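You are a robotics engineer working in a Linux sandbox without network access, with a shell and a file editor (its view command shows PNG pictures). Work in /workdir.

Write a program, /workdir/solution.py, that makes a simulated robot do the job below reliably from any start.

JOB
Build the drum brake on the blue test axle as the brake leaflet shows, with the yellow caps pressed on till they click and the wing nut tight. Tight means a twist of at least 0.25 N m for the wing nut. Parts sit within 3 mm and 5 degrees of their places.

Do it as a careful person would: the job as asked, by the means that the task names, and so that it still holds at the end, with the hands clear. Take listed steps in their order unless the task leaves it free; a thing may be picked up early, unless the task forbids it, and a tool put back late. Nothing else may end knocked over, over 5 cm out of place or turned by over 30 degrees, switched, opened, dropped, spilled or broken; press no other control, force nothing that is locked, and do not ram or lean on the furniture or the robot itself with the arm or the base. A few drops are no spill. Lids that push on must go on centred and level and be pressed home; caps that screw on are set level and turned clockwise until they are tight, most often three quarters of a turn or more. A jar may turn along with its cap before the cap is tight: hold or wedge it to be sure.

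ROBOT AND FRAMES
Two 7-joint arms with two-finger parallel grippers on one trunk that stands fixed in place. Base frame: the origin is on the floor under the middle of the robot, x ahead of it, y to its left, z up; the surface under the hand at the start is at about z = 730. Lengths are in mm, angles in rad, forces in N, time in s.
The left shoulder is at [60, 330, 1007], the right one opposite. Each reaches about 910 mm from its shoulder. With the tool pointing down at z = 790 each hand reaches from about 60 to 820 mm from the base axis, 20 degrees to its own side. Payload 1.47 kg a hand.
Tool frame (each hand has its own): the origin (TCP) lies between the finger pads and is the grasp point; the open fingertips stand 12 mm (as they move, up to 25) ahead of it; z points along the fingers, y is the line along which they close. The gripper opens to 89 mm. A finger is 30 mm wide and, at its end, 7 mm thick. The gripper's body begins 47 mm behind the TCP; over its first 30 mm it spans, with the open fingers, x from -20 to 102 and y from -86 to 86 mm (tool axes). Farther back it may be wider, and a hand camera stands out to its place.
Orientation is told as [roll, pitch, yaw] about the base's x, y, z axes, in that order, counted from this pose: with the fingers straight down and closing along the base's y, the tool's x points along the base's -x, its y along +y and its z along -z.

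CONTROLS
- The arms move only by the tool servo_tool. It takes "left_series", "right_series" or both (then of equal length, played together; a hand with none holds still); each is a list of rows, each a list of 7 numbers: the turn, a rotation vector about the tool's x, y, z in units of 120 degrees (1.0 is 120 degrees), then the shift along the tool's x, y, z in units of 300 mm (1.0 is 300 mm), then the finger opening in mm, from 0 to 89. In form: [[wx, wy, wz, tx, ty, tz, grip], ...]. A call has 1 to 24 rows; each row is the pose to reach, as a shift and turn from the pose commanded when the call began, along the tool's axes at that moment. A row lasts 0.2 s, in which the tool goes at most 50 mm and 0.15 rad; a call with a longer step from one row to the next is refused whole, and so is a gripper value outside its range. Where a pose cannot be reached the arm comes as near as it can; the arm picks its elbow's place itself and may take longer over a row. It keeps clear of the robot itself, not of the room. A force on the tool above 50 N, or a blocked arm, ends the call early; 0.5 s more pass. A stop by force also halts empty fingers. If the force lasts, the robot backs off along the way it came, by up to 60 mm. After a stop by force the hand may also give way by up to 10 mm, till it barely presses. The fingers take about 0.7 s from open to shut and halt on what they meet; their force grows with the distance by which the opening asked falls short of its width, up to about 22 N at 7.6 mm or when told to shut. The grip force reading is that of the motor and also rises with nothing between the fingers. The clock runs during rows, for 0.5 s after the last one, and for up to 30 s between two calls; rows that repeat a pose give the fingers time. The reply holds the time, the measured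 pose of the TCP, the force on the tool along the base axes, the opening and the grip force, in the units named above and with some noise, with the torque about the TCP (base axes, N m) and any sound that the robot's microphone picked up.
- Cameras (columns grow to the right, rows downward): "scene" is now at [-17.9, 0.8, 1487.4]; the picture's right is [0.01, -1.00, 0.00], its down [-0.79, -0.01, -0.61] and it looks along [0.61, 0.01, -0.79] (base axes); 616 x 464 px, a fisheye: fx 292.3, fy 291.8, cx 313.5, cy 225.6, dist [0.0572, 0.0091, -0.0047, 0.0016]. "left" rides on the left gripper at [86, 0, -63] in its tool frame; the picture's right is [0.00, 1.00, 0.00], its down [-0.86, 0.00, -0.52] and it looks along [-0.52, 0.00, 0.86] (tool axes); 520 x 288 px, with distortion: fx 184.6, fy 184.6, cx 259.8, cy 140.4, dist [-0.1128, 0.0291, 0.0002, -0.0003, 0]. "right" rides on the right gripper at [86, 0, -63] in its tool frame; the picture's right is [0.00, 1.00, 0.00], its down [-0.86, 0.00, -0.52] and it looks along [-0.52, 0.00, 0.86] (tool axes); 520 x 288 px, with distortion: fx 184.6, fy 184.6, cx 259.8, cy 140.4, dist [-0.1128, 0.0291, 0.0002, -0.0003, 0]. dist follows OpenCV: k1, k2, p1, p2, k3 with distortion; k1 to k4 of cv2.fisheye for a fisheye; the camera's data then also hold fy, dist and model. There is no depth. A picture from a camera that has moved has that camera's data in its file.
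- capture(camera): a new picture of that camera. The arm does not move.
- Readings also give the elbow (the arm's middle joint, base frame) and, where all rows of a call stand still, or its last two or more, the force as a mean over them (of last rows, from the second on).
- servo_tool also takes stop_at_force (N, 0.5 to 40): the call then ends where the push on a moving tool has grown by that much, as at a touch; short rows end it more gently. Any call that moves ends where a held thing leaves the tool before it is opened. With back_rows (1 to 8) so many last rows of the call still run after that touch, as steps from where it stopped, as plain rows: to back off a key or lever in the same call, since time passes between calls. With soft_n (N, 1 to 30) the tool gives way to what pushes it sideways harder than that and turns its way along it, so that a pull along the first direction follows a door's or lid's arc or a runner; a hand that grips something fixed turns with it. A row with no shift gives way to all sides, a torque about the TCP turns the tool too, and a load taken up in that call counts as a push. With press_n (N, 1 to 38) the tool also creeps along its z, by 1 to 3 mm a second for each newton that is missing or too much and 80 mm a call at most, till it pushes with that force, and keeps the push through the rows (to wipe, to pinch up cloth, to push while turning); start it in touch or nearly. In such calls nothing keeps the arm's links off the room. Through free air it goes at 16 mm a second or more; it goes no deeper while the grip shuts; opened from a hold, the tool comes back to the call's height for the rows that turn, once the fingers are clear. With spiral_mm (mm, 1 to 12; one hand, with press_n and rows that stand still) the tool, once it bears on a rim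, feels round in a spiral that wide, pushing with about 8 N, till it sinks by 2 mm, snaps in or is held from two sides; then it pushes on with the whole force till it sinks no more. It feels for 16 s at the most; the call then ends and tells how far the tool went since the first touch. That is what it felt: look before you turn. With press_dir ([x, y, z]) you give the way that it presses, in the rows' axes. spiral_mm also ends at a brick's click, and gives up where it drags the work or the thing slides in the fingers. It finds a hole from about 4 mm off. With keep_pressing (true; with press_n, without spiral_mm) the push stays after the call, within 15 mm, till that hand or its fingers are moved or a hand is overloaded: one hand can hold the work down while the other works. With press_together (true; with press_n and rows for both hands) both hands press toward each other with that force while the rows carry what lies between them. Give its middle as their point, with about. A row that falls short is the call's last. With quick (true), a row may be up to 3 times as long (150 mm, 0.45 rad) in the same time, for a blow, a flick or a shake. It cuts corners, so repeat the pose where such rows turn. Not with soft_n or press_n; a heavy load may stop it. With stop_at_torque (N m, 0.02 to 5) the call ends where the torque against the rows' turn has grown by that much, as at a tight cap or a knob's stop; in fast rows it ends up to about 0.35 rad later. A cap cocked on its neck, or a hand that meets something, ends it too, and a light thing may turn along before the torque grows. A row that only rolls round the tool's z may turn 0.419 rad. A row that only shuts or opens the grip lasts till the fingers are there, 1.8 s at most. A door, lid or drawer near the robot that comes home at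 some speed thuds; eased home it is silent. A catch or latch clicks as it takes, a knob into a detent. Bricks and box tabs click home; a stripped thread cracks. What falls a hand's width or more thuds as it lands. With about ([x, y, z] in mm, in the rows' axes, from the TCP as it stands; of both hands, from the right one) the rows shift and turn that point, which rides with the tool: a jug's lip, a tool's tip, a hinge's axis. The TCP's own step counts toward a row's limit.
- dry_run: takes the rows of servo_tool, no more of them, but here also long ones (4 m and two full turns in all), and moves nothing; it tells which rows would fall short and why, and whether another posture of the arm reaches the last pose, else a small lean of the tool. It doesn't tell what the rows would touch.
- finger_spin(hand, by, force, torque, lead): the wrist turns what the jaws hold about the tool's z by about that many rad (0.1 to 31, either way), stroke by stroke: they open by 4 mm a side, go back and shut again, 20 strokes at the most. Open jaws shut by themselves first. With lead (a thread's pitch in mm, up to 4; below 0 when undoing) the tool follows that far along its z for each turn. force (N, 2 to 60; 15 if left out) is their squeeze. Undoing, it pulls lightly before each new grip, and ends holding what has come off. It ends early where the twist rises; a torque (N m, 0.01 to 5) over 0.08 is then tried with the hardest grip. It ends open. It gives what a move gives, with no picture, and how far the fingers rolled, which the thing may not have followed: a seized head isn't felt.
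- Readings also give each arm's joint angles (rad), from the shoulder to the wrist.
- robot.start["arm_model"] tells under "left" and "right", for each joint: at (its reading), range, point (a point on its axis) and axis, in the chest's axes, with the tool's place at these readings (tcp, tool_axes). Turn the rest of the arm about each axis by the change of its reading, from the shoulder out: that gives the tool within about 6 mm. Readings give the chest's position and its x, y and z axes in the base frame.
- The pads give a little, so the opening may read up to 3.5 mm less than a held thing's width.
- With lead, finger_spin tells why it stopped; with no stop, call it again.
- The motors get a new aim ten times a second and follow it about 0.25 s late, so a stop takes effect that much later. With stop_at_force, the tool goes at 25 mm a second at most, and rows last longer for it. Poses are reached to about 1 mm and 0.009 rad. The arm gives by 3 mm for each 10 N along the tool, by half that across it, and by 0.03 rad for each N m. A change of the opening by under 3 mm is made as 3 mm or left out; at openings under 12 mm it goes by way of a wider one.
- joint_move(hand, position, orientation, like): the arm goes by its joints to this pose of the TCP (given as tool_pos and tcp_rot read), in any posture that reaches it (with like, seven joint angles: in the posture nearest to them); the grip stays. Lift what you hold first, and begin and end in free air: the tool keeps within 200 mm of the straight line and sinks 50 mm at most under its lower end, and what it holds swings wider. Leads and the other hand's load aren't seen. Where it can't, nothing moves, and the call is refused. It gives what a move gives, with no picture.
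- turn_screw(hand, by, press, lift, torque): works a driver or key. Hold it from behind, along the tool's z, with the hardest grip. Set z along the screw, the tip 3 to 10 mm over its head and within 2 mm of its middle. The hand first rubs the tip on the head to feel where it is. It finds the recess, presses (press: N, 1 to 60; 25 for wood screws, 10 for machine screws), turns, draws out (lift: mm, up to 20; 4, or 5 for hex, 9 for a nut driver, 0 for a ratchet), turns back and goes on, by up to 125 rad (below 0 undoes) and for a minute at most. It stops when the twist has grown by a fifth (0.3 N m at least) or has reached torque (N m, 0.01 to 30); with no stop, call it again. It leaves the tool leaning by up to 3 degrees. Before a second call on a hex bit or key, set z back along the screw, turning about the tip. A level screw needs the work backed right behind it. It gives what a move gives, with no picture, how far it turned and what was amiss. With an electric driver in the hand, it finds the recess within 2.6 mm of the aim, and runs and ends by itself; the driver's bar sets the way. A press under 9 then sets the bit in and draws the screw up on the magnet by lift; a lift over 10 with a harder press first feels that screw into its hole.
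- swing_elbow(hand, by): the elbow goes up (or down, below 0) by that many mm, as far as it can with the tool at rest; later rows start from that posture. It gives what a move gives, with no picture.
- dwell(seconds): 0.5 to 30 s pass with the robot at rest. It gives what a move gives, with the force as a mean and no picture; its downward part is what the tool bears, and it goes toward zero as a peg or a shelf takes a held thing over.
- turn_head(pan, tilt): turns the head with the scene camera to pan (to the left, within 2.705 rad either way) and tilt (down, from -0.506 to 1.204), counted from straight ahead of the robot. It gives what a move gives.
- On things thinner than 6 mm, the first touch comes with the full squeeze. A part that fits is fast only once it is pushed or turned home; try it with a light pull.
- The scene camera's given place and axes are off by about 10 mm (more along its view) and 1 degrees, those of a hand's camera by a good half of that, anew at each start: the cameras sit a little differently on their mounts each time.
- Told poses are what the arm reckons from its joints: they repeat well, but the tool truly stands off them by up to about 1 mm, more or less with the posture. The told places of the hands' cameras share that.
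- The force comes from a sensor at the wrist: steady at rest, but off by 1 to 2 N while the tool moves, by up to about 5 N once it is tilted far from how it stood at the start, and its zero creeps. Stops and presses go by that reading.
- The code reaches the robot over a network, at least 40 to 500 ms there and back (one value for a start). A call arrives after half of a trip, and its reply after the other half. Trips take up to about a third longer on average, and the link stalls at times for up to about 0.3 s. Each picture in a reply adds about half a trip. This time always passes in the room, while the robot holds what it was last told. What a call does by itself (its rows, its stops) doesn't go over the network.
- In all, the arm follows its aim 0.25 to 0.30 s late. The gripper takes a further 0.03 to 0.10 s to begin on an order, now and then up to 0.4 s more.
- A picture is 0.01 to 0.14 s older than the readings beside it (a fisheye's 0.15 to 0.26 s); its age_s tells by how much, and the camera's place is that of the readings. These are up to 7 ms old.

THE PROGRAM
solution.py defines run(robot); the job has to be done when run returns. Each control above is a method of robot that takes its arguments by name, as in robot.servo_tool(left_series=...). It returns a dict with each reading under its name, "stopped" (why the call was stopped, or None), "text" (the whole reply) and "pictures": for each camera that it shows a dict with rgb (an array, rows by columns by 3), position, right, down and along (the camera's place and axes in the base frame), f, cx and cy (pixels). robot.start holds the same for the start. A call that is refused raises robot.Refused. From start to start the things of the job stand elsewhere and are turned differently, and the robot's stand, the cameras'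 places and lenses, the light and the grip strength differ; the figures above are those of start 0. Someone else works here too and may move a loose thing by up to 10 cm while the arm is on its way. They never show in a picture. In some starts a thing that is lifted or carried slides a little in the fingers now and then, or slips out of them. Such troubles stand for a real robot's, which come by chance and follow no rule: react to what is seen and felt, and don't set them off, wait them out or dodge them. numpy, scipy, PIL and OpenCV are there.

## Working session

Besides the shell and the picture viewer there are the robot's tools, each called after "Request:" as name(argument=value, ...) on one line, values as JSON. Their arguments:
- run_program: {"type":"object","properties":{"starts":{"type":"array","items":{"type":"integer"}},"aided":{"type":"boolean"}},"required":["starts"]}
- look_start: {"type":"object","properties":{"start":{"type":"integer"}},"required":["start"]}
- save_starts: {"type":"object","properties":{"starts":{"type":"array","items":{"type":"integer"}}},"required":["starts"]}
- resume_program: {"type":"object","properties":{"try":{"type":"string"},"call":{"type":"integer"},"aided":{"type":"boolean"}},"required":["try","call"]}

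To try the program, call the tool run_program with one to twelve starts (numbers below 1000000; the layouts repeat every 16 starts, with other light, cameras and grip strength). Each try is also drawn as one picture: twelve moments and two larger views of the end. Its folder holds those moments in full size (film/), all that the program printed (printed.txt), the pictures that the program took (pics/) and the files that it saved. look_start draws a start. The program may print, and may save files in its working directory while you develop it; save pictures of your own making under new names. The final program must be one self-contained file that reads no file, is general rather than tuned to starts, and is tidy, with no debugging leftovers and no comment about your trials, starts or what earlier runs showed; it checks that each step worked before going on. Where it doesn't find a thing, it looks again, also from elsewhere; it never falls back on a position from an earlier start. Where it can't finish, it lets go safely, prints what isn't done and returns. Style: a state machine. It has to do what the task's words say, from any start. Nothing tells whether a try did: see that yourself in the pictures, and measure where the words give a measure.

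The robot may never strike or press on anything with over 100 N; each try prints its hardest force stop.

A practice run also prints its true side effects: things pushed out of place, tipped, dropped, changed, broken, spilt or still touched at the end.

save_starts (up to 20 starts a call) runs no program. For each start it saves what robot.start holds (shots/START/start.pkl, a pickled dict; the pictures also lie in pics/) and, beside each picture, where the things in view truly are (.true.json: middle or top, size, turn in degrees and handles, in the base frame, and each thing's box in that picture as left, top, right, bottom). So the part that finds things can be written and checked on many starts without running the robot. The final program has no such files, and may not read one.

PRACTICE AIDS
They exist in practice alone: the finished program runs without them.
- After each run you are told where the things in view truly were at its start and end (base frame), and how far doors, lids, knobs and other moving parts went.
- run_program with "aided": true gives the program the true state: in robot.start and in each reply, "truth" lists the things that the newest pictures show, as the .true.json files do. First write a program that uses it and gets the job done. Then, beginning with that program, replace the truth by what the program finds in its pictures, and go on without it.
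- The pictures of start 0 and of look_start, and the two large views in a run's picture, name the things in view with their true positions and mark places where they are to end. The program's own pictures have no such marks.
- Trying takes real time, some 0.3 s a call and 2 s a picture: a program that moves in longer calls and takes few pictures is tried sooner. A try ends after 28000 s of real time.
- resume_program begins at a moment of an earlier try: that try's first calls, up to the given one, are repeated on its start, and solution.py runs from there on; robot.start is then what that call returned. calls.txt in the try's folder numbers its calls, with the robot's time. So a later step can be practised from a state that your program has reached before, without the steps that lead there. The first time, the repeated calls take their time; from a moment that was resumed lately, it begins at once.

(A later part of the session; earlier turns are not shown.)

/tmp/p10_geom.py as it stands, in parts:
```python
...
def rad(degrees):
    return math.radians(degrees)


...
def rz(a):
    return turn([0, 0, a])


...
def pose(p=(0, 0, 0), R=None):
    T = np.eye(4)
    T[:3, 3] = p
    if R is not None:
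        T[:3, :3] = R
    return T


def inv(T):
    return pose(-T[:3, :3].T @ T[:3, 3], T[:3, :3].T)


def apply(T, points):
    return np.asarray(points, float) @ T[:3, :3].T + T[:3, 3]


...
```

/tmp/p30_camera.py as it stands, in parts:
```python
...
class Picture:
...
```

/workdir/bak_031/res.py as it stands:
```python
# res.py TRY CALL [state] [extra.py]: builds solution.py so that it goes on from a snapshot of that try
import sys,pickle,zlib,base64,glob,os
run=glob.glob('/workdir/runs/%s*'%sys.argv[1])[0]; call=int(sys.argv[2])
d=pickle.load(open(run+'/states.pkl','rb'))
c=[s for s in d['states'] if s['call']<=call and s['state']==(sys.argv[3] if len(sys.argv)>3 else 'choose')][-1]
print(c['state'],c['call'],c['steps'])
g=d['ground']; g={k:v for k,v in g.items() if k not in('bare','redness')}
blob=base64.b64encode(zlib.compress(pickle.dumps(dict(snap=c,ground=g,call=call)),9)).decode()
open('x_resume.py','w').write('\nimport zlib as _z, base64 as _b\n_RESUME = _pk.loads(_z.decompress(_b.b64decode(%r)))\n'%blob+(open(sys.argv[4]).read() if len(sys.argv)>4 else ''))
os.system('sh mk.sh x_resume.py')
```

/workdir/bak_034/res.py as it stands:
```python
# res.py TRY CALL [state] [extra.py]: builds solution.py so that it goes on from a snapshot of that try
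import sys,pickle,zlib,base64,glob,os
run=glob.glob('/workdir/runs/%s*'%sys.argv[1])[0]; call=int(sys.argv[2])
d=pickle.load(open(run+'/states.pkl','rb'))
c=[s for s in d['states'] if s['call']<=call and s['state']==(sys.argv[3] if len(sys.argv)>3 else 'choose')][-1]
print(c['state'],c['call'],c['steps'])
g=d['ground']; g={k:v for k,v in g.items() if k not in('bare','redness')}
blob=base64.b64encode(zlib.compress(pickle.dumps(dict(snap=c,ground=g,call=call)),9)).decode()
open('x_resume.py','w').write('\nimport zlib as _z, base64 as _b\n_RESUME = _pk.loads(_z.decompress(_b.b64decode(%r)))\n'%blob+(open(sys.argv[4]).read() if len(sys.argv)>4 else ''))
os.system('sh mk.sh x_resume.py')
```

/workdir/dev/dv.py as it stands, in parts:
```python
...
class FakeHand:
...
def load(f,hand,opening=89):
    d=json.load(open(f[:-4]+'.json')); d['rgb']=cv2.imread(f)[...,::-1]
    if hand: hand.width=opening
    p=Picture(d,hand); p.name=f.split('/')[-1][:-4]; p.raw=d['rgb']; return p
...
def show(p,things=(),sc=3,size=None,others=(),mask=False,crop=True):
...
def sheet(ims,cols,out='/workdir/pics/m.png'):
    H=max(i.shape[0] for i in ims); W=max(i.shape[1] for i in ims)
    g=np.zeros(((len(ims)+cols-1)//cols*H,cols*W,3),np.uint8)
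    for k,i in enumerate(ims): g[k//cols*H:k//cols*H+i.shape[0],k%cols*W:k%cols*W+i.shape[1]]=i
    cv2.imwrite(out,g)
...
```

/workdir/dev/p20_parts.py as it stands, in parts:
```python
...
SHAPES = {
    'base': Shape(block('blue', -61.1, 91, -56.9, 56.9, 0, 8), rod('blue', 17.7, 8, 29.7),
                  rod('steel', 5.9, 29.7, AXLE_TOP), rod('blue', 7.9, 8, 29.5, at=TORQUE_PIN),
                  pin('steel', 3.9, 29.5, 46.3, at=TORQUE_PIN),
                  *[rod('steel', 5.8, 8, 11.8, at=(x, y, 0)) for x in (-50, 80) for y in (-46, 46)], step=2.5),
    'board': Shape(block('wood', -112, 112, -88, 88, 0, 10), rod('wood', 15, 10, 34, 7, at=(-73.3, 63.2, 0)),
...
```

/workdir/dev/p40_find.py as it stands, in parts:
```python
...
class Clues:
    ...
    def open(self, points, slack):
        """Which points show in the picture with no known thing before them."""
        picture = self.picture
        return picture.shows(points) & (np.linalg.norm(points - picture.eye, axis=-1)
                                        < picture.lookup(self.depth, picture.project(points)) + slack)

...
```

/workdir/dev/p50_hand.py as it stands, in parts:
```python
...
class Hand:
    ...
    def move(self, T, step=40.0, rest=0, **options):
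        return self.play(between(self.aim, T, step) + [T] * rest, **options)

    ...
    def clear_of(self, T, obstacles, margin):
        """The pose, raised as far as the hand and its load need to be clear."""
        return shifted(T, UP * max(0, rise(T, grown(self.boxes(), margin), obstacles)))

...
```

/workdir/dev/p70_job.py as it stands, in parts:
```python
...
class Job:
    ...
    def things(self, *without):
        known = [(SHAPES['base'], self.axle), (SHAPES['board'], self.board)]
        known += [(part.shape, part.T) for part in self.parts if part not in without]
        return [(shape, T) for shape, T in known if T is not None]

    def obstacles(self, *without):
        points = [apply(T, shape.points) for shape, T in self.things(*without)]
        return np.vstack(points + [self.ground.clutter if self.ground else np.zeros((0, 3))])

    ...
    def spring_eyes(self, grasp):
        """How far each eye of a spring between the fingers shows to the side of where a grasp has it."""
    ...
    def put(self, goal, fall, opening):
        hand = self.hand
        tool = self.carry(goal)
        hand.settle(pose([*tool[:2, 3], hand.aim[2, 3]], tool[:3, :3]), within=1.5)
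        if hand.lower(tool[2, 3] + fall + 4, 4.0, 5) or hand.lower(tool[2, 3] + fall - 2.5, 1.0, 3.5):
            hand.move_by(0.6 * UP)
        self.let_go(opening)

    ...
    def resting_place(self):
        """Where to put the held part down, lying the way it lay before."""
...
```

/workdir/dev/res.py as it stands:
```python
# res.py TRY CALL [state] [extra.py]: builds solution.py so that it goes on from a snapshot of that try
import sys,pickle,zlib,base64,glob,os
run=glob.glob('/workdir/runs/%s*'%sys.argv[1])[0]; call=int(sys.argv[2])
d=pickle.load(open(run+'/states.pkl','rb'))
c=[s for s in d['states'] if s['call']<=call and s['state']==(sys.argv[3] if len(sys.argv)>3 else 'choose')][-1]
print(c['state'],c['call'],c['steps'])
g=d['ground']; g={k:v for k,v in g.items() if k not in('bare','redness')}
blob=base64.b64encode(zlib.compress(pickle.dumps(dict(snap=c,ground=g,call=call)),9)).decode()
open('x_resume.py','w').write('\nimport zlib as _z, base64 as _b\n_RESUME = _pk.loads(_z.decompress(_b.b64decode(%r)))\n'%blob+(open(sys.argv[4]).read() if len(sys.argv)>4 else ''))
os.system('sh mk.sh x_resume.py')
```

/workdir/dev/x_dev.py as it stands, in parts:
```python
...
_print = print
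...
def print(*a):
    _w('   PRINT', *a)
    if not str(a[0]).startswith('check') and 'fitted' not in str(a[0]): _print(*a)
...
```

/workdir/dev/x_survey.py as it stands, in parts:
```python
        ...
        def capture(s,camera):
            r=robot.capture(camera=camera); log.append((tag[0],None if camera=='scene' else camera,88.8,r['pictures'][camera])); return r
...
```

```bash
cd /workdir/dev; python3 - <<'E'
import json,glob
f=sorted(glob.glob('/workdir/shots/6/**/*.true.json',recursive=True))[0]
d=json.load(open(f)); print(type(d))
for e in (d if isinstance(d,list) else d.get('things',d)):
    if 'spring' in str(e): print(e)
E
grep -n "^CHOOSE\|^CLOSE\|^DROP_ON\|^CHECK #.*\(shoe\|spring\)" /workdir/runs/039_start326/trace.txt | head -40; cat x_flip.py; cat p30_camera.py
```

```text
<class 'dict'>
{'name': 'return spring', 'centre': [391.0, 107.0, 740.0], 'size': [79.0, 11.0, 10.0], 'yaw': 174.0, 'tilt': 13, 'foot_top_z': [727.0, 754.0], 'box': [183, 72, 190, 108]}
{'name': 'return spring', 'centre': [315.0, 58.0, 735.0], 'size': [79.0, 11.0, 10.0], 'yaw': -107.0, 'tilt': 0, 'foot_top_z': [730.0, 740.0], 'box': [139, 46, 178, 64]}
51:CHOOSE #105 t107 cpu93  
80:CHOOSE #145 t191 cpu97  
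82:CHOOSE #145 t191 cpu97  
111:CHOOSE #182 t240 cpu102  
136:CHOOSE #223 t294 cpu105  
183:CHOOSE #291 t396 cpu120  
232:CHOOSE #355 t475 cpu125  
277:CHECK #426 t591 cpu142 leading shoe 
280:CHOOSE #426 t591 cpu142  
322:CHECK #493 t689 cpu154 trailing shoe 
325:CHOOSE #493 t689 cpu154  
326:CLOSE_SHOES #493 t689 cpu154 trailing shoe 
335:CHOOSE #501 t703 cpu154  
361:DROP_ON #541 t749 cpu158 spring 
367:CHOOSE #554 t765 cpu158  
393:DROP_ON #597 t815 cpu163 spring 
399:CHOOSE #611 t835 cpu163  
425:DROP_ON #653 t883 cpu167 spring 
432:CHOOSE #668 t906 cpu168  
460:DROP_ON #716 t962 cpu172 spring 
479:CHECK #736 t988 cpu174 spring 
482:CHOOSE #736 t988 cpu174  
508:DROP_ON #776 t1033 cpu179 spring 
526:CHECK #795 t1060 cpu182 spring 
529:CHOOSE #795 t1060 cpu182  
574:CHOOSE #859 t1143 cpu186  
617:CHOOSE #923 t1232 cpu191  
661:CHOOSE #989 t1329 cpu196  
705:CHOOSE #1055 t1408 cpu201  
771:CHOOSE #1159 t1531 cpu208  
814:CHOOSE #1224 t1612 cpu213  
834:CHOOSE #1265 t1658 cpu215  
847:CHOOSE #1286 t1683 cpu217  
959:CHOOSE #1412 t1885 cpu221  

def _flips(j):
    part = j.parts[3]; kind = part.kind; n = [0]; last = [None]
    j.fitted = lambda name: None
    def choose():
        j.part = part; j.tries.clear(); j.hints.clear() if part.T is not None else 0
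        if part.T is None: return j.search
        return j.inspect
    def decide():
        up = part.T[2, 2]
        if last[0]: print('FLIP', last[0], '-> up %.2f' % up, 'moved %.0f' % np.linalg.norm(part.middle[:2] - j.plan.goal[:2, 3]))
        last[0] = None; n[0] += 1
        if n[0] > 9: return j.finish
        kind.topple = (0.81, 1.01, 1.21)[(n[0] // 2 + _V) % 3]
        kind.flips = [rx(PI)] if up > 0.7 else [np.eye(3)]
        part.T = grounded(part.shape, part.T, j.things(part))
        if up > 0.7:
            _endings = Planner.endings
            def en(s):
                R = part.T[:3, :3]
                for short in np.arange(0, kind.topple, 0.2):
                    for side in np.arange(0, 2 * PI, PI / 8):
                        u = rx(PI) @ rz(side) @ rx(short) @ UP; swing = math.acos(np.clip(u @ R[2], -1, 1))
                        if swing < 2 * MOST_LEAN: yield 1.8 * short + 0.3 * swing, resting(-R @ u) @ R, False
            Planner.endings = en
        pl = Planner(part, [(h, 0) for h in j.hands], j.obstacles(part), j.failed[-2:])
        j.plan = p = pl.to_table(j.free_spots(part, part.middle)) or pl.to_table(j.free_spots(part, part.middle), True)
        if up > 0.7: Planner.endings = _endings
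        kind.flips = [np.eye(3)]
        if not p: print('no plan'); return j.finish
        plan = 'from %.1f topple %.1f cost %.1f w %.0f at %s lean %.0f/%.0f down %s' % (up, kind.topple, p.cost, p.grasp.width, p.grasp.centre.round(), np.degrees(lean(part.T @ p.grasp.tool)), np.degrees(lean(p.goal @ p.grasp.tool)), (-p.goal[2, :3]).round(2))
        j.planned = plan; _w(plan)
        return j.pick
    _sd = j.set_down
    def set_down():
        _sd(); last[0] = j.planned
        return j.inspect
    j.choose, j.decide, j.set_down = choose, decide, set_down
    j.clearing = True
    return choose
_sv = Job.survey
def _survey(s):
    global _V
    out = _sv(s); _V = int(s.axle[0, 3] // 50)
    return _flips(s) if out == s.choose else out
_survey.__name__ = 'survey'; Job.survey = _survey


# ---------------------------------------------------------------------------
# The gripper, as boxes in the tool's frame.
# ---------------------------------------------------------------------------

LENS = pose([86, 0, -63], Rotation.from_matrix([[0, -0.8556, -0.5177], [1, 0, 0], [0, -0.5177, 0.8556]]).as_matrix())
SIGHT = unit(LENS[:3, :3] @ [0, -0.18, 1])
STEEP = math.atan2(-SIGHT[0], SIGHT[2])
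WIDE = 89.0


def fingertip(opening):
    """How far the fingertips stand ahead of the TCP."""
    return math.sqrt(55 ** 2 - (opening / 2 - 9) ** 2) - 29.9


def finger_boxes(opening):
    tip, pad = fingertip(opening), opening / 2
    layers = ((15, 0, 6.5, 0, 8), (16, 0, 13.3, 8, 41), (16, 0, 20, 41, 48), (16, 0, 27, 48, 55),
              (18, -5, 34, 55, 58), (18, -5, 41, 58, 75))
    return np.array([[(-x, min(side * (pad + y0), side * (pad + y1)), tip - z1),
                      (x, max(side * (pad + y0), side * (pad + y1)), tip - z0)]
                     for x, y0, y1, z0, z1 in layers for side in (-1, 1)])


BODY_BOXES = np.array([[(-24, -52, -77), (30, 52, -46.5)], [(30, -24, -110), (104, 24, -62)],
                       [(-54, -55, -150), (70, 55, -77)], [(-85, -85, -300), (85, 85, -150)],
                       [(-121, -121, -300), (121, 121, -235)]], float)


def box_corners(boxes):
    return np.stack([boxes[:, [i, j, k], [0, 1, 2]] for i in (0, 1) for j in (0, 1) for k in (0, 1)], 1)


# ---------------------------------------------------------------------------
# Pictures and model fitting.
# ---------------------------------------------------------------------------

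BINS = 8
EDGE_WORTH = 12.0
COOL, RUDDY = np.float32([-0.48, 0.88, 0]), np.float32([0.88, 0.48, 0])


def tenths(values):
    return np.rint(10 * values).astype(np.int8)


def bin_of(normals):
    return np.rint(np.arctan2(normals[:, 1], normals[:, 0]) * BINS / PI).astype(int) % BINS


class Picture:
    def __init__(self, data, hand=None):
        self.hand = hand
        self.opening = hand.width if hand else None
        self.told = pose(data['position'], Rotation.from_matrix(
            np.column_stack([data['right'], data['down'], data['along']])).as_matrix())
        self.focal = np.array([data['f'], data.get('fy', data['f'])], float)
        self.centre = np.array([data['cx'], data['cy']], float)
        self.dist = np.array(data['dist'], float)
        self.rgb = cv2.GaussianBlur(np.asarray(data['rgb'], np.float32), (0, 0), 0.6)
        self.size = np.array(self.rgb.shape[1::-1])

    def logs(self):
        """For each pixel: how red, how blue and how bright it is, as logarithms."""
        r, g, b = np.moveaxis(np.log(self.rgb + 4), 2, 0)
        return np.dstack([r - g, b - g, g])

    def colours(self):
        """The logs as they differ from those of the wood nearby, which takes out the cast of sun and shade."""
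        colours = self.logs() - (self.hand.wood if self.hand else wood_colour([self]))
        cool, ruddy = colours @ COOL, colours @ RUDDY
        wood = np.float32((np.abs(cool + 0.02) < 0.16) & (np.abs(ruddy - 0.015) < 0.06) & (colours[..., 2] > -0.7))
        cast = cv2.GaussianBlur(cool * wood, (0, 0), 9) / (cv2.GaussianBlur(wood, (0, 0), 9) + 0.08)
        return colours - cast[..., None] * COOL

    @property
    def camera(self):
        return self.told @ self.hand.mount if self.hand else self.told

    @property
    def eye(self):
        return self.camera[:3, 3]

    @property
    def tool(self):
        return self.told @ inv(LENS)

    def pixels(self, local):
        """Where points given in the axes of a hand's camera show."""
        k1, k2, p1, p2, _ = self.dist
        depth = np.maximum(local[..., 2], 1.0)
        x, y = local[..., 0] / depth, local[..., 1] / depth
        r2 = np.minimum(x * x + y * y, 6.0)
        gain = 1 + k1 * r2 + k2 * r2 * r2
        return self.centre + self.focal * np.stack([x * gain + 2 * p1 * x * y + p2 * (r2 + 2 * x * x),
                                                    y * gain + 2 * p2 * x * y + p1 * (r2 + 2 * y * y)], -1)

    @cached_property
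    def tones(self):
        """For each material, the log of how likely it is to give each pixel, in tenths."""
        red, blue, bright = cv2.split(self.colours())
        likely = np.full((len(TONES), *bright.shape), 0.15, np.float32)
        for layer, streaks in zip(likely, TONES.values()):
            for start, end, width, level, spread, share in streaks:
                u, v, du, dv = red - start[0], blue - start[1], end[0] - start[0], end[1] - start[1]
                along = np.clip((u * du + v * dv) / (du * du + dv * dv), 0, 1)
                miss = ((u - along * du) ** 2 + (v - along * dv) ** 2) / width ** 2 + ((bright - level) / spread) ** 2
                layer += share / (2 * PI * width * spread * (math.hypot(du, dv) + 2.5 * width)) * np.exp(-0.5 * np.minimum(miss, 40))
        return tenths(np.log(likely))

    @cached_property
    def contrasts(self):
        """For each of the BINS directions, what an edge across it is worth near each pixel, in tenths."""
        dx, dy = (cv2.Sobel(self.rgb, cv2.CV_32F, *order, scale=1 / 8) for order in ((1, 0), (0, 1)))
        xx, xy, yy = (dx * dx).sum(2), (dx * dy).sum(2), (dy * dy).sum(2)
        layers = []
        for angle in np.arange(BINS) * PI / BINS:
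            c, s = math.cos(angle), math.sin(angle)
            power = c * c * xx + 2 * c * s * xy + s * s * yy
            layer = power / (power + 50) * (power / (xx + yy + 1e-3)) ** 4
            layers.append(cv2.GaussianBlur(cv2.dilate(layer, np.ones((3, 3))), (0, 0), 0.8) - 0.5 * cv2.blur(layer, (15, 15)))
        return tenths(EDGE_WORTH * (np.array(layers) - 0.3))

    def project(self, points):
        return self.pixels(apply(inv(self.camera), points))

    def rays(self, pixels):
        plain = ((np.asarray(pixels, float) - self.centre) / self.focal).reshape(-1, 1, 2)
        if self.hand:
            flat = cv2.undistortPointsIter(plain, np.eye(3), self.dist, None, None, (cv2.TERM_CRITERIA_COUNT, 30, 0))
        else:
            flat = cv2.fisheye.undistortPoints(plain, np.eye(3), self.dist)
        return unit(np.c_[flat[:, 0], np.ones(len(flat))] @ self.camera[:3, :3].T)

    def on_level(self, pixels, z):
        rays = self.rays(pixels)
        return self.eye + rays * ((z - self.eye[2]) / np.minimum(rays[:, 2:], -0.05))

    @cached_property
    def unmasked(self):
        """The pixels that the hand's own fingers leave free."""
        mask = np.zeros(self.rgb.shape[:2], np.uint8)
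        mask[2:-2, 2:-2] = 1
        for corners in box_corners(finger_boxes(self.opening) + [[-0.5], [0.5]]):
            outline = self.project(apply(self.tool, corners))
            cv2.fillConvexPoly(mask, cv2.convexHull(np.rint(outline).astype(np.int32)), 0)
        return mask > 0

    def lookup(self, image, pixels):
        cells = np.clip(np.rint(pixels).astype(int), 0, self.size - 1)
        return image[cells[..., 1], cells[..., 0]]

    def sees(self, pixels):
        return self.lookup(self.unmasked, pixels)

    def shows(self, points):
        """Which points of the room lie in the picture and clear of the fingers."""
        return self.sees(self.project(points)) & ((points - self.eye) @ self.camera[:3, 2] > 20)

    def hidden(self, points, things):
        hidden = np.zeros(len(points), bool)
        for shape, T in things:
            back = inv(T)
            hidden[~hidden] = shape.hides(apply(back, points[~hidden]), apply(back, self.eye))
        return hidden

    def outline(self, shape, T, others=()):
        """The edges of a thing that show in this picture: points and directions in its own frame."""
        points, tangents = shape.outline(apply(inv(T), self.eye))
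        world = apply(T, points)
        shown = self.shows(world)
        shown[shown] = ~self.hidden(world[shown], others)
        return points[shown], tangents[shown]

    def across(self, T, points, tangents):
        """The pixels of edge points, the edges' normals there and their lengths in pixels for each mm."""
        pixels = self.project(apply(T, points))
        along = (self.project(apply(T, points + 0.1 * tangents)) - pixels) * 10
        return pixels, unit(along) @ [[0, 1], [-1, 0]], np.linalg.norm(along, axis=1)

    def nearest_edges(self, pixels, normals, reach):
        """How far along each normal the likeliest edge lies, and how clear it is."""
        steps = np.arange(-reach - 1, reach + 1.01, 0.25)
        line = pixels[:, None] + steps[:, None] * normals[:, None]
        side = (normals @ [[0, 1], [-1, 0]])[:, None]
        profile = sum(cv2.remap(self.rgb, (line + k * side).astype(np.float32), None, cv2.INTER_LINEAR,
                                borderMode=cv2.BORDER_REPLICATE) for k in (-1, 0, 1)) / 3
        slope = np.linalg.norm(profile[:, 4:] - profile[:, :-4], axis=2)
        before, here, after, steps = slope[:, :-2], slope[:, 1:-1], slope[:, 2:], steps[3:-3]
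        merit = np.where((here >= before) & (here > after), here / (here + 8) * np.exp(-2 * (steps / reach) ** 2), 0)
        best = np.arange(len(pixels)), merit.argmax(1)
        a, b, c = before[best], here[best], after[best]
        offset = steps[best[1]] + 0.25 * np.clip(0.5 * (a - c) / np.minimum(a - 2 * b + c, -1e-6), -1, 1)
        return offset, np.where(merit[best] > 0, b * b / (b * b + 36), 0)


def wood_colour(pictures):
    logs = np.vstack([picture.logs()[::3, ::3].reshape(-1, 3) for picture in pictures])
    warmth = logs[:, 0] - logs[:, 1]
    bright = logs[:, 2] > np.percentile(logs[:, 2], 95) - 1
    return np.median(logs[bright & (warmth > 0.2) & (warmth < 0.95)], 0)


def twist(vector):
    return pose(vector[:3], turn(vector[3:]))


def untwist(T):
    return np.r_[T[:3, 3], turn_vector(T[:3, :3])]


MOUNT_SPREAD = np.array([6, 6, 12, 0.015, 0.015, 0.015])
EDGE_WEIGHT = 1.0


def fit(shape, T, pictures, spread, others=(), reaches=(3, 2, 1.5, 1.5), frame=None, calibrate=None):
    """Moves a thing's pose till its edges lie on those of the pictures.

    spread tells how far it may shift along and turn about the axes of frame (by default the room's, at the
    thing's middle).  With calibrate, that hand's camera mount is fitted along with it."""
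    frame = pose(apply(T, shape.middle)) if frame is None else frame
    held, change = inv(frame) @ T, np.eye(4)
    stiffness = 1 / np.r_[spread, MOUNT_SPREAD] ** 2
    free = 12 if calibrate else 6
    for step, reach in enumerate(reaches):
        pivot = frame @ change
        T = pivot @ held
        if step % 2 == 0:
            outlines = [picture.outline(shape, T, others) for picture in pictures]
        normal = np.diag(stiffness)
        pull = -stiffness * np.r_[untwist(change), untwist(calibrate.mount if calibrate else np.eye(4))]
        for picture, (points, tangents) in zip(pictures, outlines):
            if len(points) < 4:
                continue
            pixels, normals, length = picture.across(T, points, tangents)
            offset, weight = picture.nearest_edges(pixels, normals, reach)
            weight *= EDGE_WEIGHT * np.minimum(1, length * shape.step / 2) / (1 + (2.5 * offset / reach) ** 2)
            local = apply(inv(picture.camera) @ T, points)
            gain = np.column_stack([((picture.pixels(local + 0.01 * axis) - pixels) * normals).sum(1) * 100
                                    for axis in np.eye(3)])
            own = gain @ picture.camera[:3, :3].T @ pivot[:3, :3]
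            slopes = np.hstack([own, np.cross(apply(held, points), own), -gain, -np.cross(local, gain)])
            normal += slopes.T @ (slopes * weight[:, None])
            pull += slopes.T @ (weight * offset)
        move = np.linalg.solve(normal[:free, :free], pull[:free])
        change = change @ twist(move[:6])
        if calibrate:
            calibrate.mount = calibrate.mount @ twist(move[6:])
    return frame @ change @ held
```

```bash
cd /workdir/dev; cat > x_eyes.py <<'E'

_EY = []; _LAST = [None]
def _lk2(s):
    r = s.robot.capture(camera=s.side); _LAST[0] = r
    p = Picture(r['pictures'][s.side], s); p.number = _N[0]; _PICS.append((_N[0], s.side, s.width)); return p
Hand.look = _lk2
_se = Job.spring_eyes
def _se2(s, grasp):
    out = _se(s, grasp); h = s.hand; held = h.at @ grasp; r = _LAST[0]
    tr = r.get('truth'); tr = tr.get('things', tr) if isinstance(tr, dict) else tr
    if isinstance(tr, dict): tr = [e for v in tr.values() for e in (v if isinstance(v, list) else [v])]
    sp = min((e for e in tr if 'spring' in e['name']), key=lambda e: np.linalg.norm(e['centre'] - held[:3, 3]), default=None)
    te = None
    if sp:
        T = pose(sp['centre'], rz(rad(sp['yaw']))); e = apply(inv(held) @ T, np.array([(-34, 0, 0), (34, 0, 0)])); te = e[e[:, 0].argsort()][:, 1]
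    _print('EYES w%.0f' % h.width, out.round(1), None if te is None else te.round(1), sp and sp['tilt'])
    _EY.append(dict(data={k: v for k, v in r['pictures'][h.side].items()}, at=h.at, grasp=grasp, width=h.width, mount=h.mount, wood=h.wood, out=out, true=te, sp=sp,
                    others=[([n for n in SHAPES if SHAPES[n] is sh][0], T) for sh, T in s.things(s.part)]))
    _pk.dump(_EY, open('eyes.pkl', 'wb'))
    return out
Job.spring_eyes = _se2
def _EXTRA(j):
    n = [0]; j.tries['shoes'] = 1
    def drop_on():
        j.spring_eyes(j.hand.grasp); n[0] += 1; _print()
        j.hand.move(j.hand.clear_of(j.hand.aim, j.obstacles(), 9), 8.0)
        j.origin = pose(j.origin[:3, 3], rz(0.7 * n[0] - 2) @ j.origin[:3, :3])
        j.put(j.resting_place(), 0, j.plan.opening)
        j.tries.clear(); j.tries['shoes'] = 1
        return j.choose if n[0] < 12 else j.finish
    j.drop_on = drop_on
    return j.choose
E
python3 res.py 039_start326 501 choose x_eyes.py; sed -n 1,60p dv.py
```

```text
choose 501 9
# development helpers on top of the real modules
import json,glob,sys,os,time
sys.path.insert(0,'/workdir/dev')
_src=''.join(open(f).read() for f in sorted(glob.glob('/workdir/dev/p[0-9][0-9]_*.py')))
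exec(compile(_src,'sol','exec'))
np.set_printoptions(precision=2,suppress=True,linewidth=200)
class FakeHand:
    def __init__(s,side='right',mount=None): s.side=side; s.mount=np.eye(4) if mount is None else np.array(mount); s.width=89
def load(f,hand,opening=89):
    d=json.load(open(f[:-4]+'.json')); d['rgb']=cv2.imread(f)[...,::-1]
    if hand: hand.width=opening
    p=Picture(d,hand); p.name=f.split('/')[-1][:-4]; p.raw=d['rgb']; return p
def pics(run,hand,*ns,opening=89): return [load(glob.glob(f'/workdir/runs/{run}*/pics/{n:03d}_*.png')[0],hand,opening) for n in ns]
def show(p,things=(),sc=3,size=None,others=(),mask=False,crop=True):
    uvs=[p.project(apply(T,p.outline(s,T,others)[0])) for s,T in things]; al=np.vstack(uvs) if uvs else np.zeros((0,2))
    lo,hi=np.array([0,0]),p.size
    if crop and len(al): lo=np.clip(al.min(0)-12,0,p.size-20).astype(int); hi=np.clip(al.max(0)+12,lo+10,p.size).astype(int)
    if size: sc=min(size[0]/(hi[0]-lo[0]),size[1]/(hi[1]-lo[1]))
    im=(255*(p.raw[...,::-1]/255)**0.8).astype(np.uint8)
    if mask: im[~p.unmasked]=im[~p.unmasked]//2+np.array([90,0,90],np.uint8)
    im=cv2.resize(im[lo[1]:hi[1],lo[0]:hi[0]],None,fx=sc,fy=sc,interpolation=cv2.INTER_CUBIC)
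    for uv,c in zip(uvs,[(0,255,0),(255,255,0),(255,0,255),(0,128,255)]*9):
        for u in (uv-lo+0.5)*sc-0.5: cv2.circle(im,(int(u[0]*16),int(u[1]*16)),int(min(13,6*sc)),c,-1,cv2.LINE_AA,4)
    cv2.putText(im,p.name,(4,14),0,0.45,(255,255,255),1); return im
def sheet(ims,cols,out='/workdir/pics/m.png'):
    H=max(i.shape[0] for i in ims); W=max(i.shape[1] for i in ims)
    g=np.zeros(((len(ims)+cols-1)//cols*H,cols*W,3),np.uint8)
    for k,i in enumerate(ims): g[k//cols*H:k//cols*H+i.shape[0],k%cols*W:k%cols*W+i.shape[1]]=i
    cv2.imwrite(out,g)
def desc(T): return '%s rpy %s'%(T[:3,3],np.degrees(Rotation.from_matrix(T[:3,:3]).as_euler('xyz')))
import pickle
def loadlog(run):
    log=pickle.load(open(glob.glob(f'/workdir/runs/{run}*/log.pkl')[0],'rb'))
    H={'left':FakeHand('left'),'right':FakeHand('right'),None:None}; out=[]
    for k,(tag,side,w,d) in enumerate(log):
        h=H[side]
        if h: h.width=w
        p=Picture(d,h); p.name=f'{k}{side[0] if side else "s"}'; p.raw=d['rgb']; p.tag=tag; p.side=side; out.append(p)
    return H,out
NAMES={'backing plate':'plate','brake cam':'cam','leading shoe':'leading shoe','trailing shoe':'trailing shoe','return spring':'spring','link plate':'link','axle sleeve':'sleeve','brake drum':'drum','axle washer':'washer','pin cap':'cap','wing nut':'nut','brake parts board':'board'}
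def truth(k):
    out={}
    for f in glob.glob(f'/workdir/shots/{k%16}/pics/*.true.json'):
        d=json.load(open(f))
        for t in (d if isinstance(d,list) else d.get('things',d)):
            if t['name'] in NAMES: out[(t['name'],tuple(t['centre']))]=t
    res=[]
    for t in out.values():
        kind=NAMES[t['name']]; R=rz(rad(t['yaw'])); res.append((kind,pose(np.array(t['centre'])-R@SHAPES[kind].middle,R),t))
    return res
def calibrated(run):
    H,P=loadlog(run); f='/workdir/dev/cache_%s.pkl'%run
    if os.path.exists(f): c=pickle.load(open(f,'rb'))
    else:
        near=blue_patches(P[0])[0][0][:3,3]; c={}
        for s in ('left','right'):
            A=calibrate(H[s],[p for p in P if p.side==s and p.tag=='calib'],near); c[s]=(A,H[s].mount,H[s].wood)
        pickle.dump(c,open(f,'wb'))
    for s in c: H[s].axle,H[s].mount,H[s].wood=c[s]
    return H,P[1:]
```

Request:
resume_program(try="039_start326", call=501, aided=true)

```text
start 326: the program ran to its end; ended at 1439 s after 636 calls; force stops 0; side effects: none; picture: runs/040_start326/film.png
truly, at the start (base frame, mm): backing plate middle [324.0, 310.0, 749.0], turned 101.0 degrees; brake cam middle [487.0, 168.0, 760.0], turned 99.0 degrees; leading shoe middle [332.0, -160.0, 741.0], turned 82.0 degrees; trailing shoe middle [326.0, -63.0, 741.0], turned 60.0 degrees; return spring middle [391.0, 107.0, 740.0], turned 174.0 degrees; return spring middle [315.0, 58.0, 735.0], turned -107.0 degrees; link plate middle [522.0, -51.0, 749.0], turned -91.0 degrees; axle sleeve middle [505.0, 266.0, 744.0], turned 35.0 degrees; brake drum middle [524.0, 368.0, 756.0], turned -179.0 degrees; axle washer middle [524.0, 12.0, 749.0], turned -91.0 degrees; pin cap middle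 [578.0, -95.0, 746.0], turned -82.0 degrees; pin cap middle [455.0, -214.0, 736.0], turned 4.0 degrees; wing nut middle [473.0, 103.0, 750.0], turned -99.0 degrees; brake parts board middle [522.0, -76.0, 747.0], turned -91.0 degrees
truly, at the end (base frame, mm): backing plate middle [460.0, 139.0, 779.0], turned -89.0 degrees; brake cam middle [418.0, 149.0, 767.0], turned 91.0 degrees; leading shoe middle [461.0, 121.0, 776.0], turned -90.0 degrees; trailing shoe middle [461.0, 179.0, 776.0], turned -89.0 degrees; return spring middle [404.0, 291.0, 735.0], turned -133.0 degrees; return spring middle [315.0, 58.0, 735.0], turned -107.0 degrees; link plate middle [522.0, -51.0, 749.0], turned -91.0 degrees; axle sleeve middle [505.0, 266.0, 744.0], turned 35.0 degrees; brake drum middle [524.0, 368.0, 756.0], turned -179.0 degrees; axle washer middle [524.0, 12.0, 749.0], turned -91.0 degrees; wing nut middle [320.0, 171.0, 742.0], turned -98.0 degrees; red tape gun middle [443.0, 592.0, 759.0], turned 5.0 degrees
truly, parts that move: brown carton right bottom flap turns from 90 (shut) to 0 (open) degrees: -0 at the start, -0 to -0 on the way, -0 at the end; brown carton right wall turns from 90 (shut) to 0 (open) degrees: 2 at the start, 2 to 2 on the way, 2 at the end; brown carton right top flap turns from 90 (shut) to 0 (open) degrees: -0 at the start, -0 to -0 on the way, -0 at the end; light switch rocker turns from -7 (shut) to 7 (open) degrees: 7 at the start, 7 to 7 on the way, 7 at the end
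EYES w89 [-0.3  0. ] [-0.8 -0.4] 0
EYES w79 [ 0.1 -0.7] [-0.8 -0.4] 1
EYES w79 [-1. -3.] [-0.8 -0.1] 1

EYES w89 [0.1 0.1] [-0.7 -1. ] 0
EYES w79 [0.3 0.1] [-0.6 -0.8] 0
EYES w79 [ 0.4 -0.5] [-0.5 -0.3] 0

EYES w89 [0.1 0.2] [-0.9 -0.9] 0
EYES w79 [2.2 0.7] [-0.4 -0.4] 2
EYES w79 [ 0.6 -0.9] [-2.1 -0.4] 2

EYES w89 [-0.1 -0.2] [-0.3 -0.3] 0
EYES w79 [1.1 0.3] [-0.7 -0.7] 1
EYES w79 [ 1.1 -1.1] [-2.  -1.4] 2

EYES w89 [-0.9 -0.6] [0.7 0.2] 0
EYES w79 [-1.1 -0.6] [0.7 0.2] 0
EYES w79 [-0.1 -0.2] [1.4 0.8] 0

EYES w89 [-0.2 -0.2] [-0.9 -0.8] 0
EYES w79 [0.5 0.4] [-0.9 -0.8] 1
EYES w79 [ 0.9 -1.6] [-2.  -1.5] 1

EYES w89 [0.5 0.5] [-1.2 -1.4] 0
EYES w79 [0.6 0.4] [-1.2 -1.4] 0
EYES w79 [ 0.2 -0.3] [-0.8 -0. ] 0

EYES w89 [-0.7 -0.3] [0.4 0.7] 0
EYES w79 [-1.4 -0.8] [0.4 0.7] 1
EYES w79 [-0.5  0.7] [1.6 1.3] 1

EYES w89 [ 0.3 -0.1] [0.1 0.2] 0
EYES w79 [ 2.2 -2.1] [0.6 0.7] 1
EYES w79 [1.1 2.4] [-1.1  2.7] 1

EYES w89 [ 0.4 -0.6] [0.9 1.3] 0
EYES w79 [-0.8 -1.2] [0.6 1. ] 1
EYES w79 [ 1.9 -0.5] [1.9 1.5] 1

EYES w89 [0.  0.2] [0.7 0.1] 0
EYES w79 [ 0.4 -0.2] [ 0.4 -0.2] 1
EYES w79 [1.4 0.6] [-0.2  0.5] 1

EYES w89 [0.4 0.3] [0.4 0.6] 0
EYES w79 [ 1.9 -1.2] [-0.4 -0.2] 1
EYES w79 [0.7 1.4] [-1.5  1. ] 1

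left 9 rss 213 cpu 73 real 895 17:11
```

```bash
cd /workdir/dev; cat > t36.py <<'E'
from dv import *
E=pickle.load(open('/workdir/runs/040_start326/eyes.pkl','rb'))
def mk(e):
    h=FakeHand('left',e['mount']); h.wood=e['wood']; h.width=e['width']
    p=Picture(e['data'],h); p.raw=np.asarray(e['data']['rgb']); p.name=''
    return p,e['at']@e['grasp'],[(SHAPES[n],T) for n,T in e['others']]
if __name__=='__main__':
    ims=[]
    for k in (0,1,2,24,25,26,33,34,35):
        p,held,others=mk(E[k]); p.name=str(k)
        a,b=E[k]['out']; T=held@pose([0,(a+b)/2,0],rz((b-a)/68))
        ims.append(show(p,[(SHAPES['spring'],held),(SHAPES['spring'],T)],sc=3.4,others=others,mask=True))
    sheet(ims,3)
E
timeout 300 python3 t36.py; sed -n '/^def edge_match/,/^def /p' p40_find.py p30_camera.py p35_base.py
```

```text
def edge_match(shape, T, pictures, others=(), reach=1.0):
    """The share of a thing's edges that the pictures bear out, and the length of those in view in pixels."""
    met = total = 0.0
    for picture in pictures:
        points, tangents = picture.outline(shape, T, others)
        if len(points):
            pixels, normals, length = picture.across(T, points, tangents)
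            offset, weight = picture.nearest_edges(pixels, normals, reach + 0.5)
            met += (weight * length / (1 + (offset / reach) ** 4)).sum() * shape.step
            total += length.sum() * shape.step
    return met / max(total, 1), total


def calibrate(hand, pictures, near):
```

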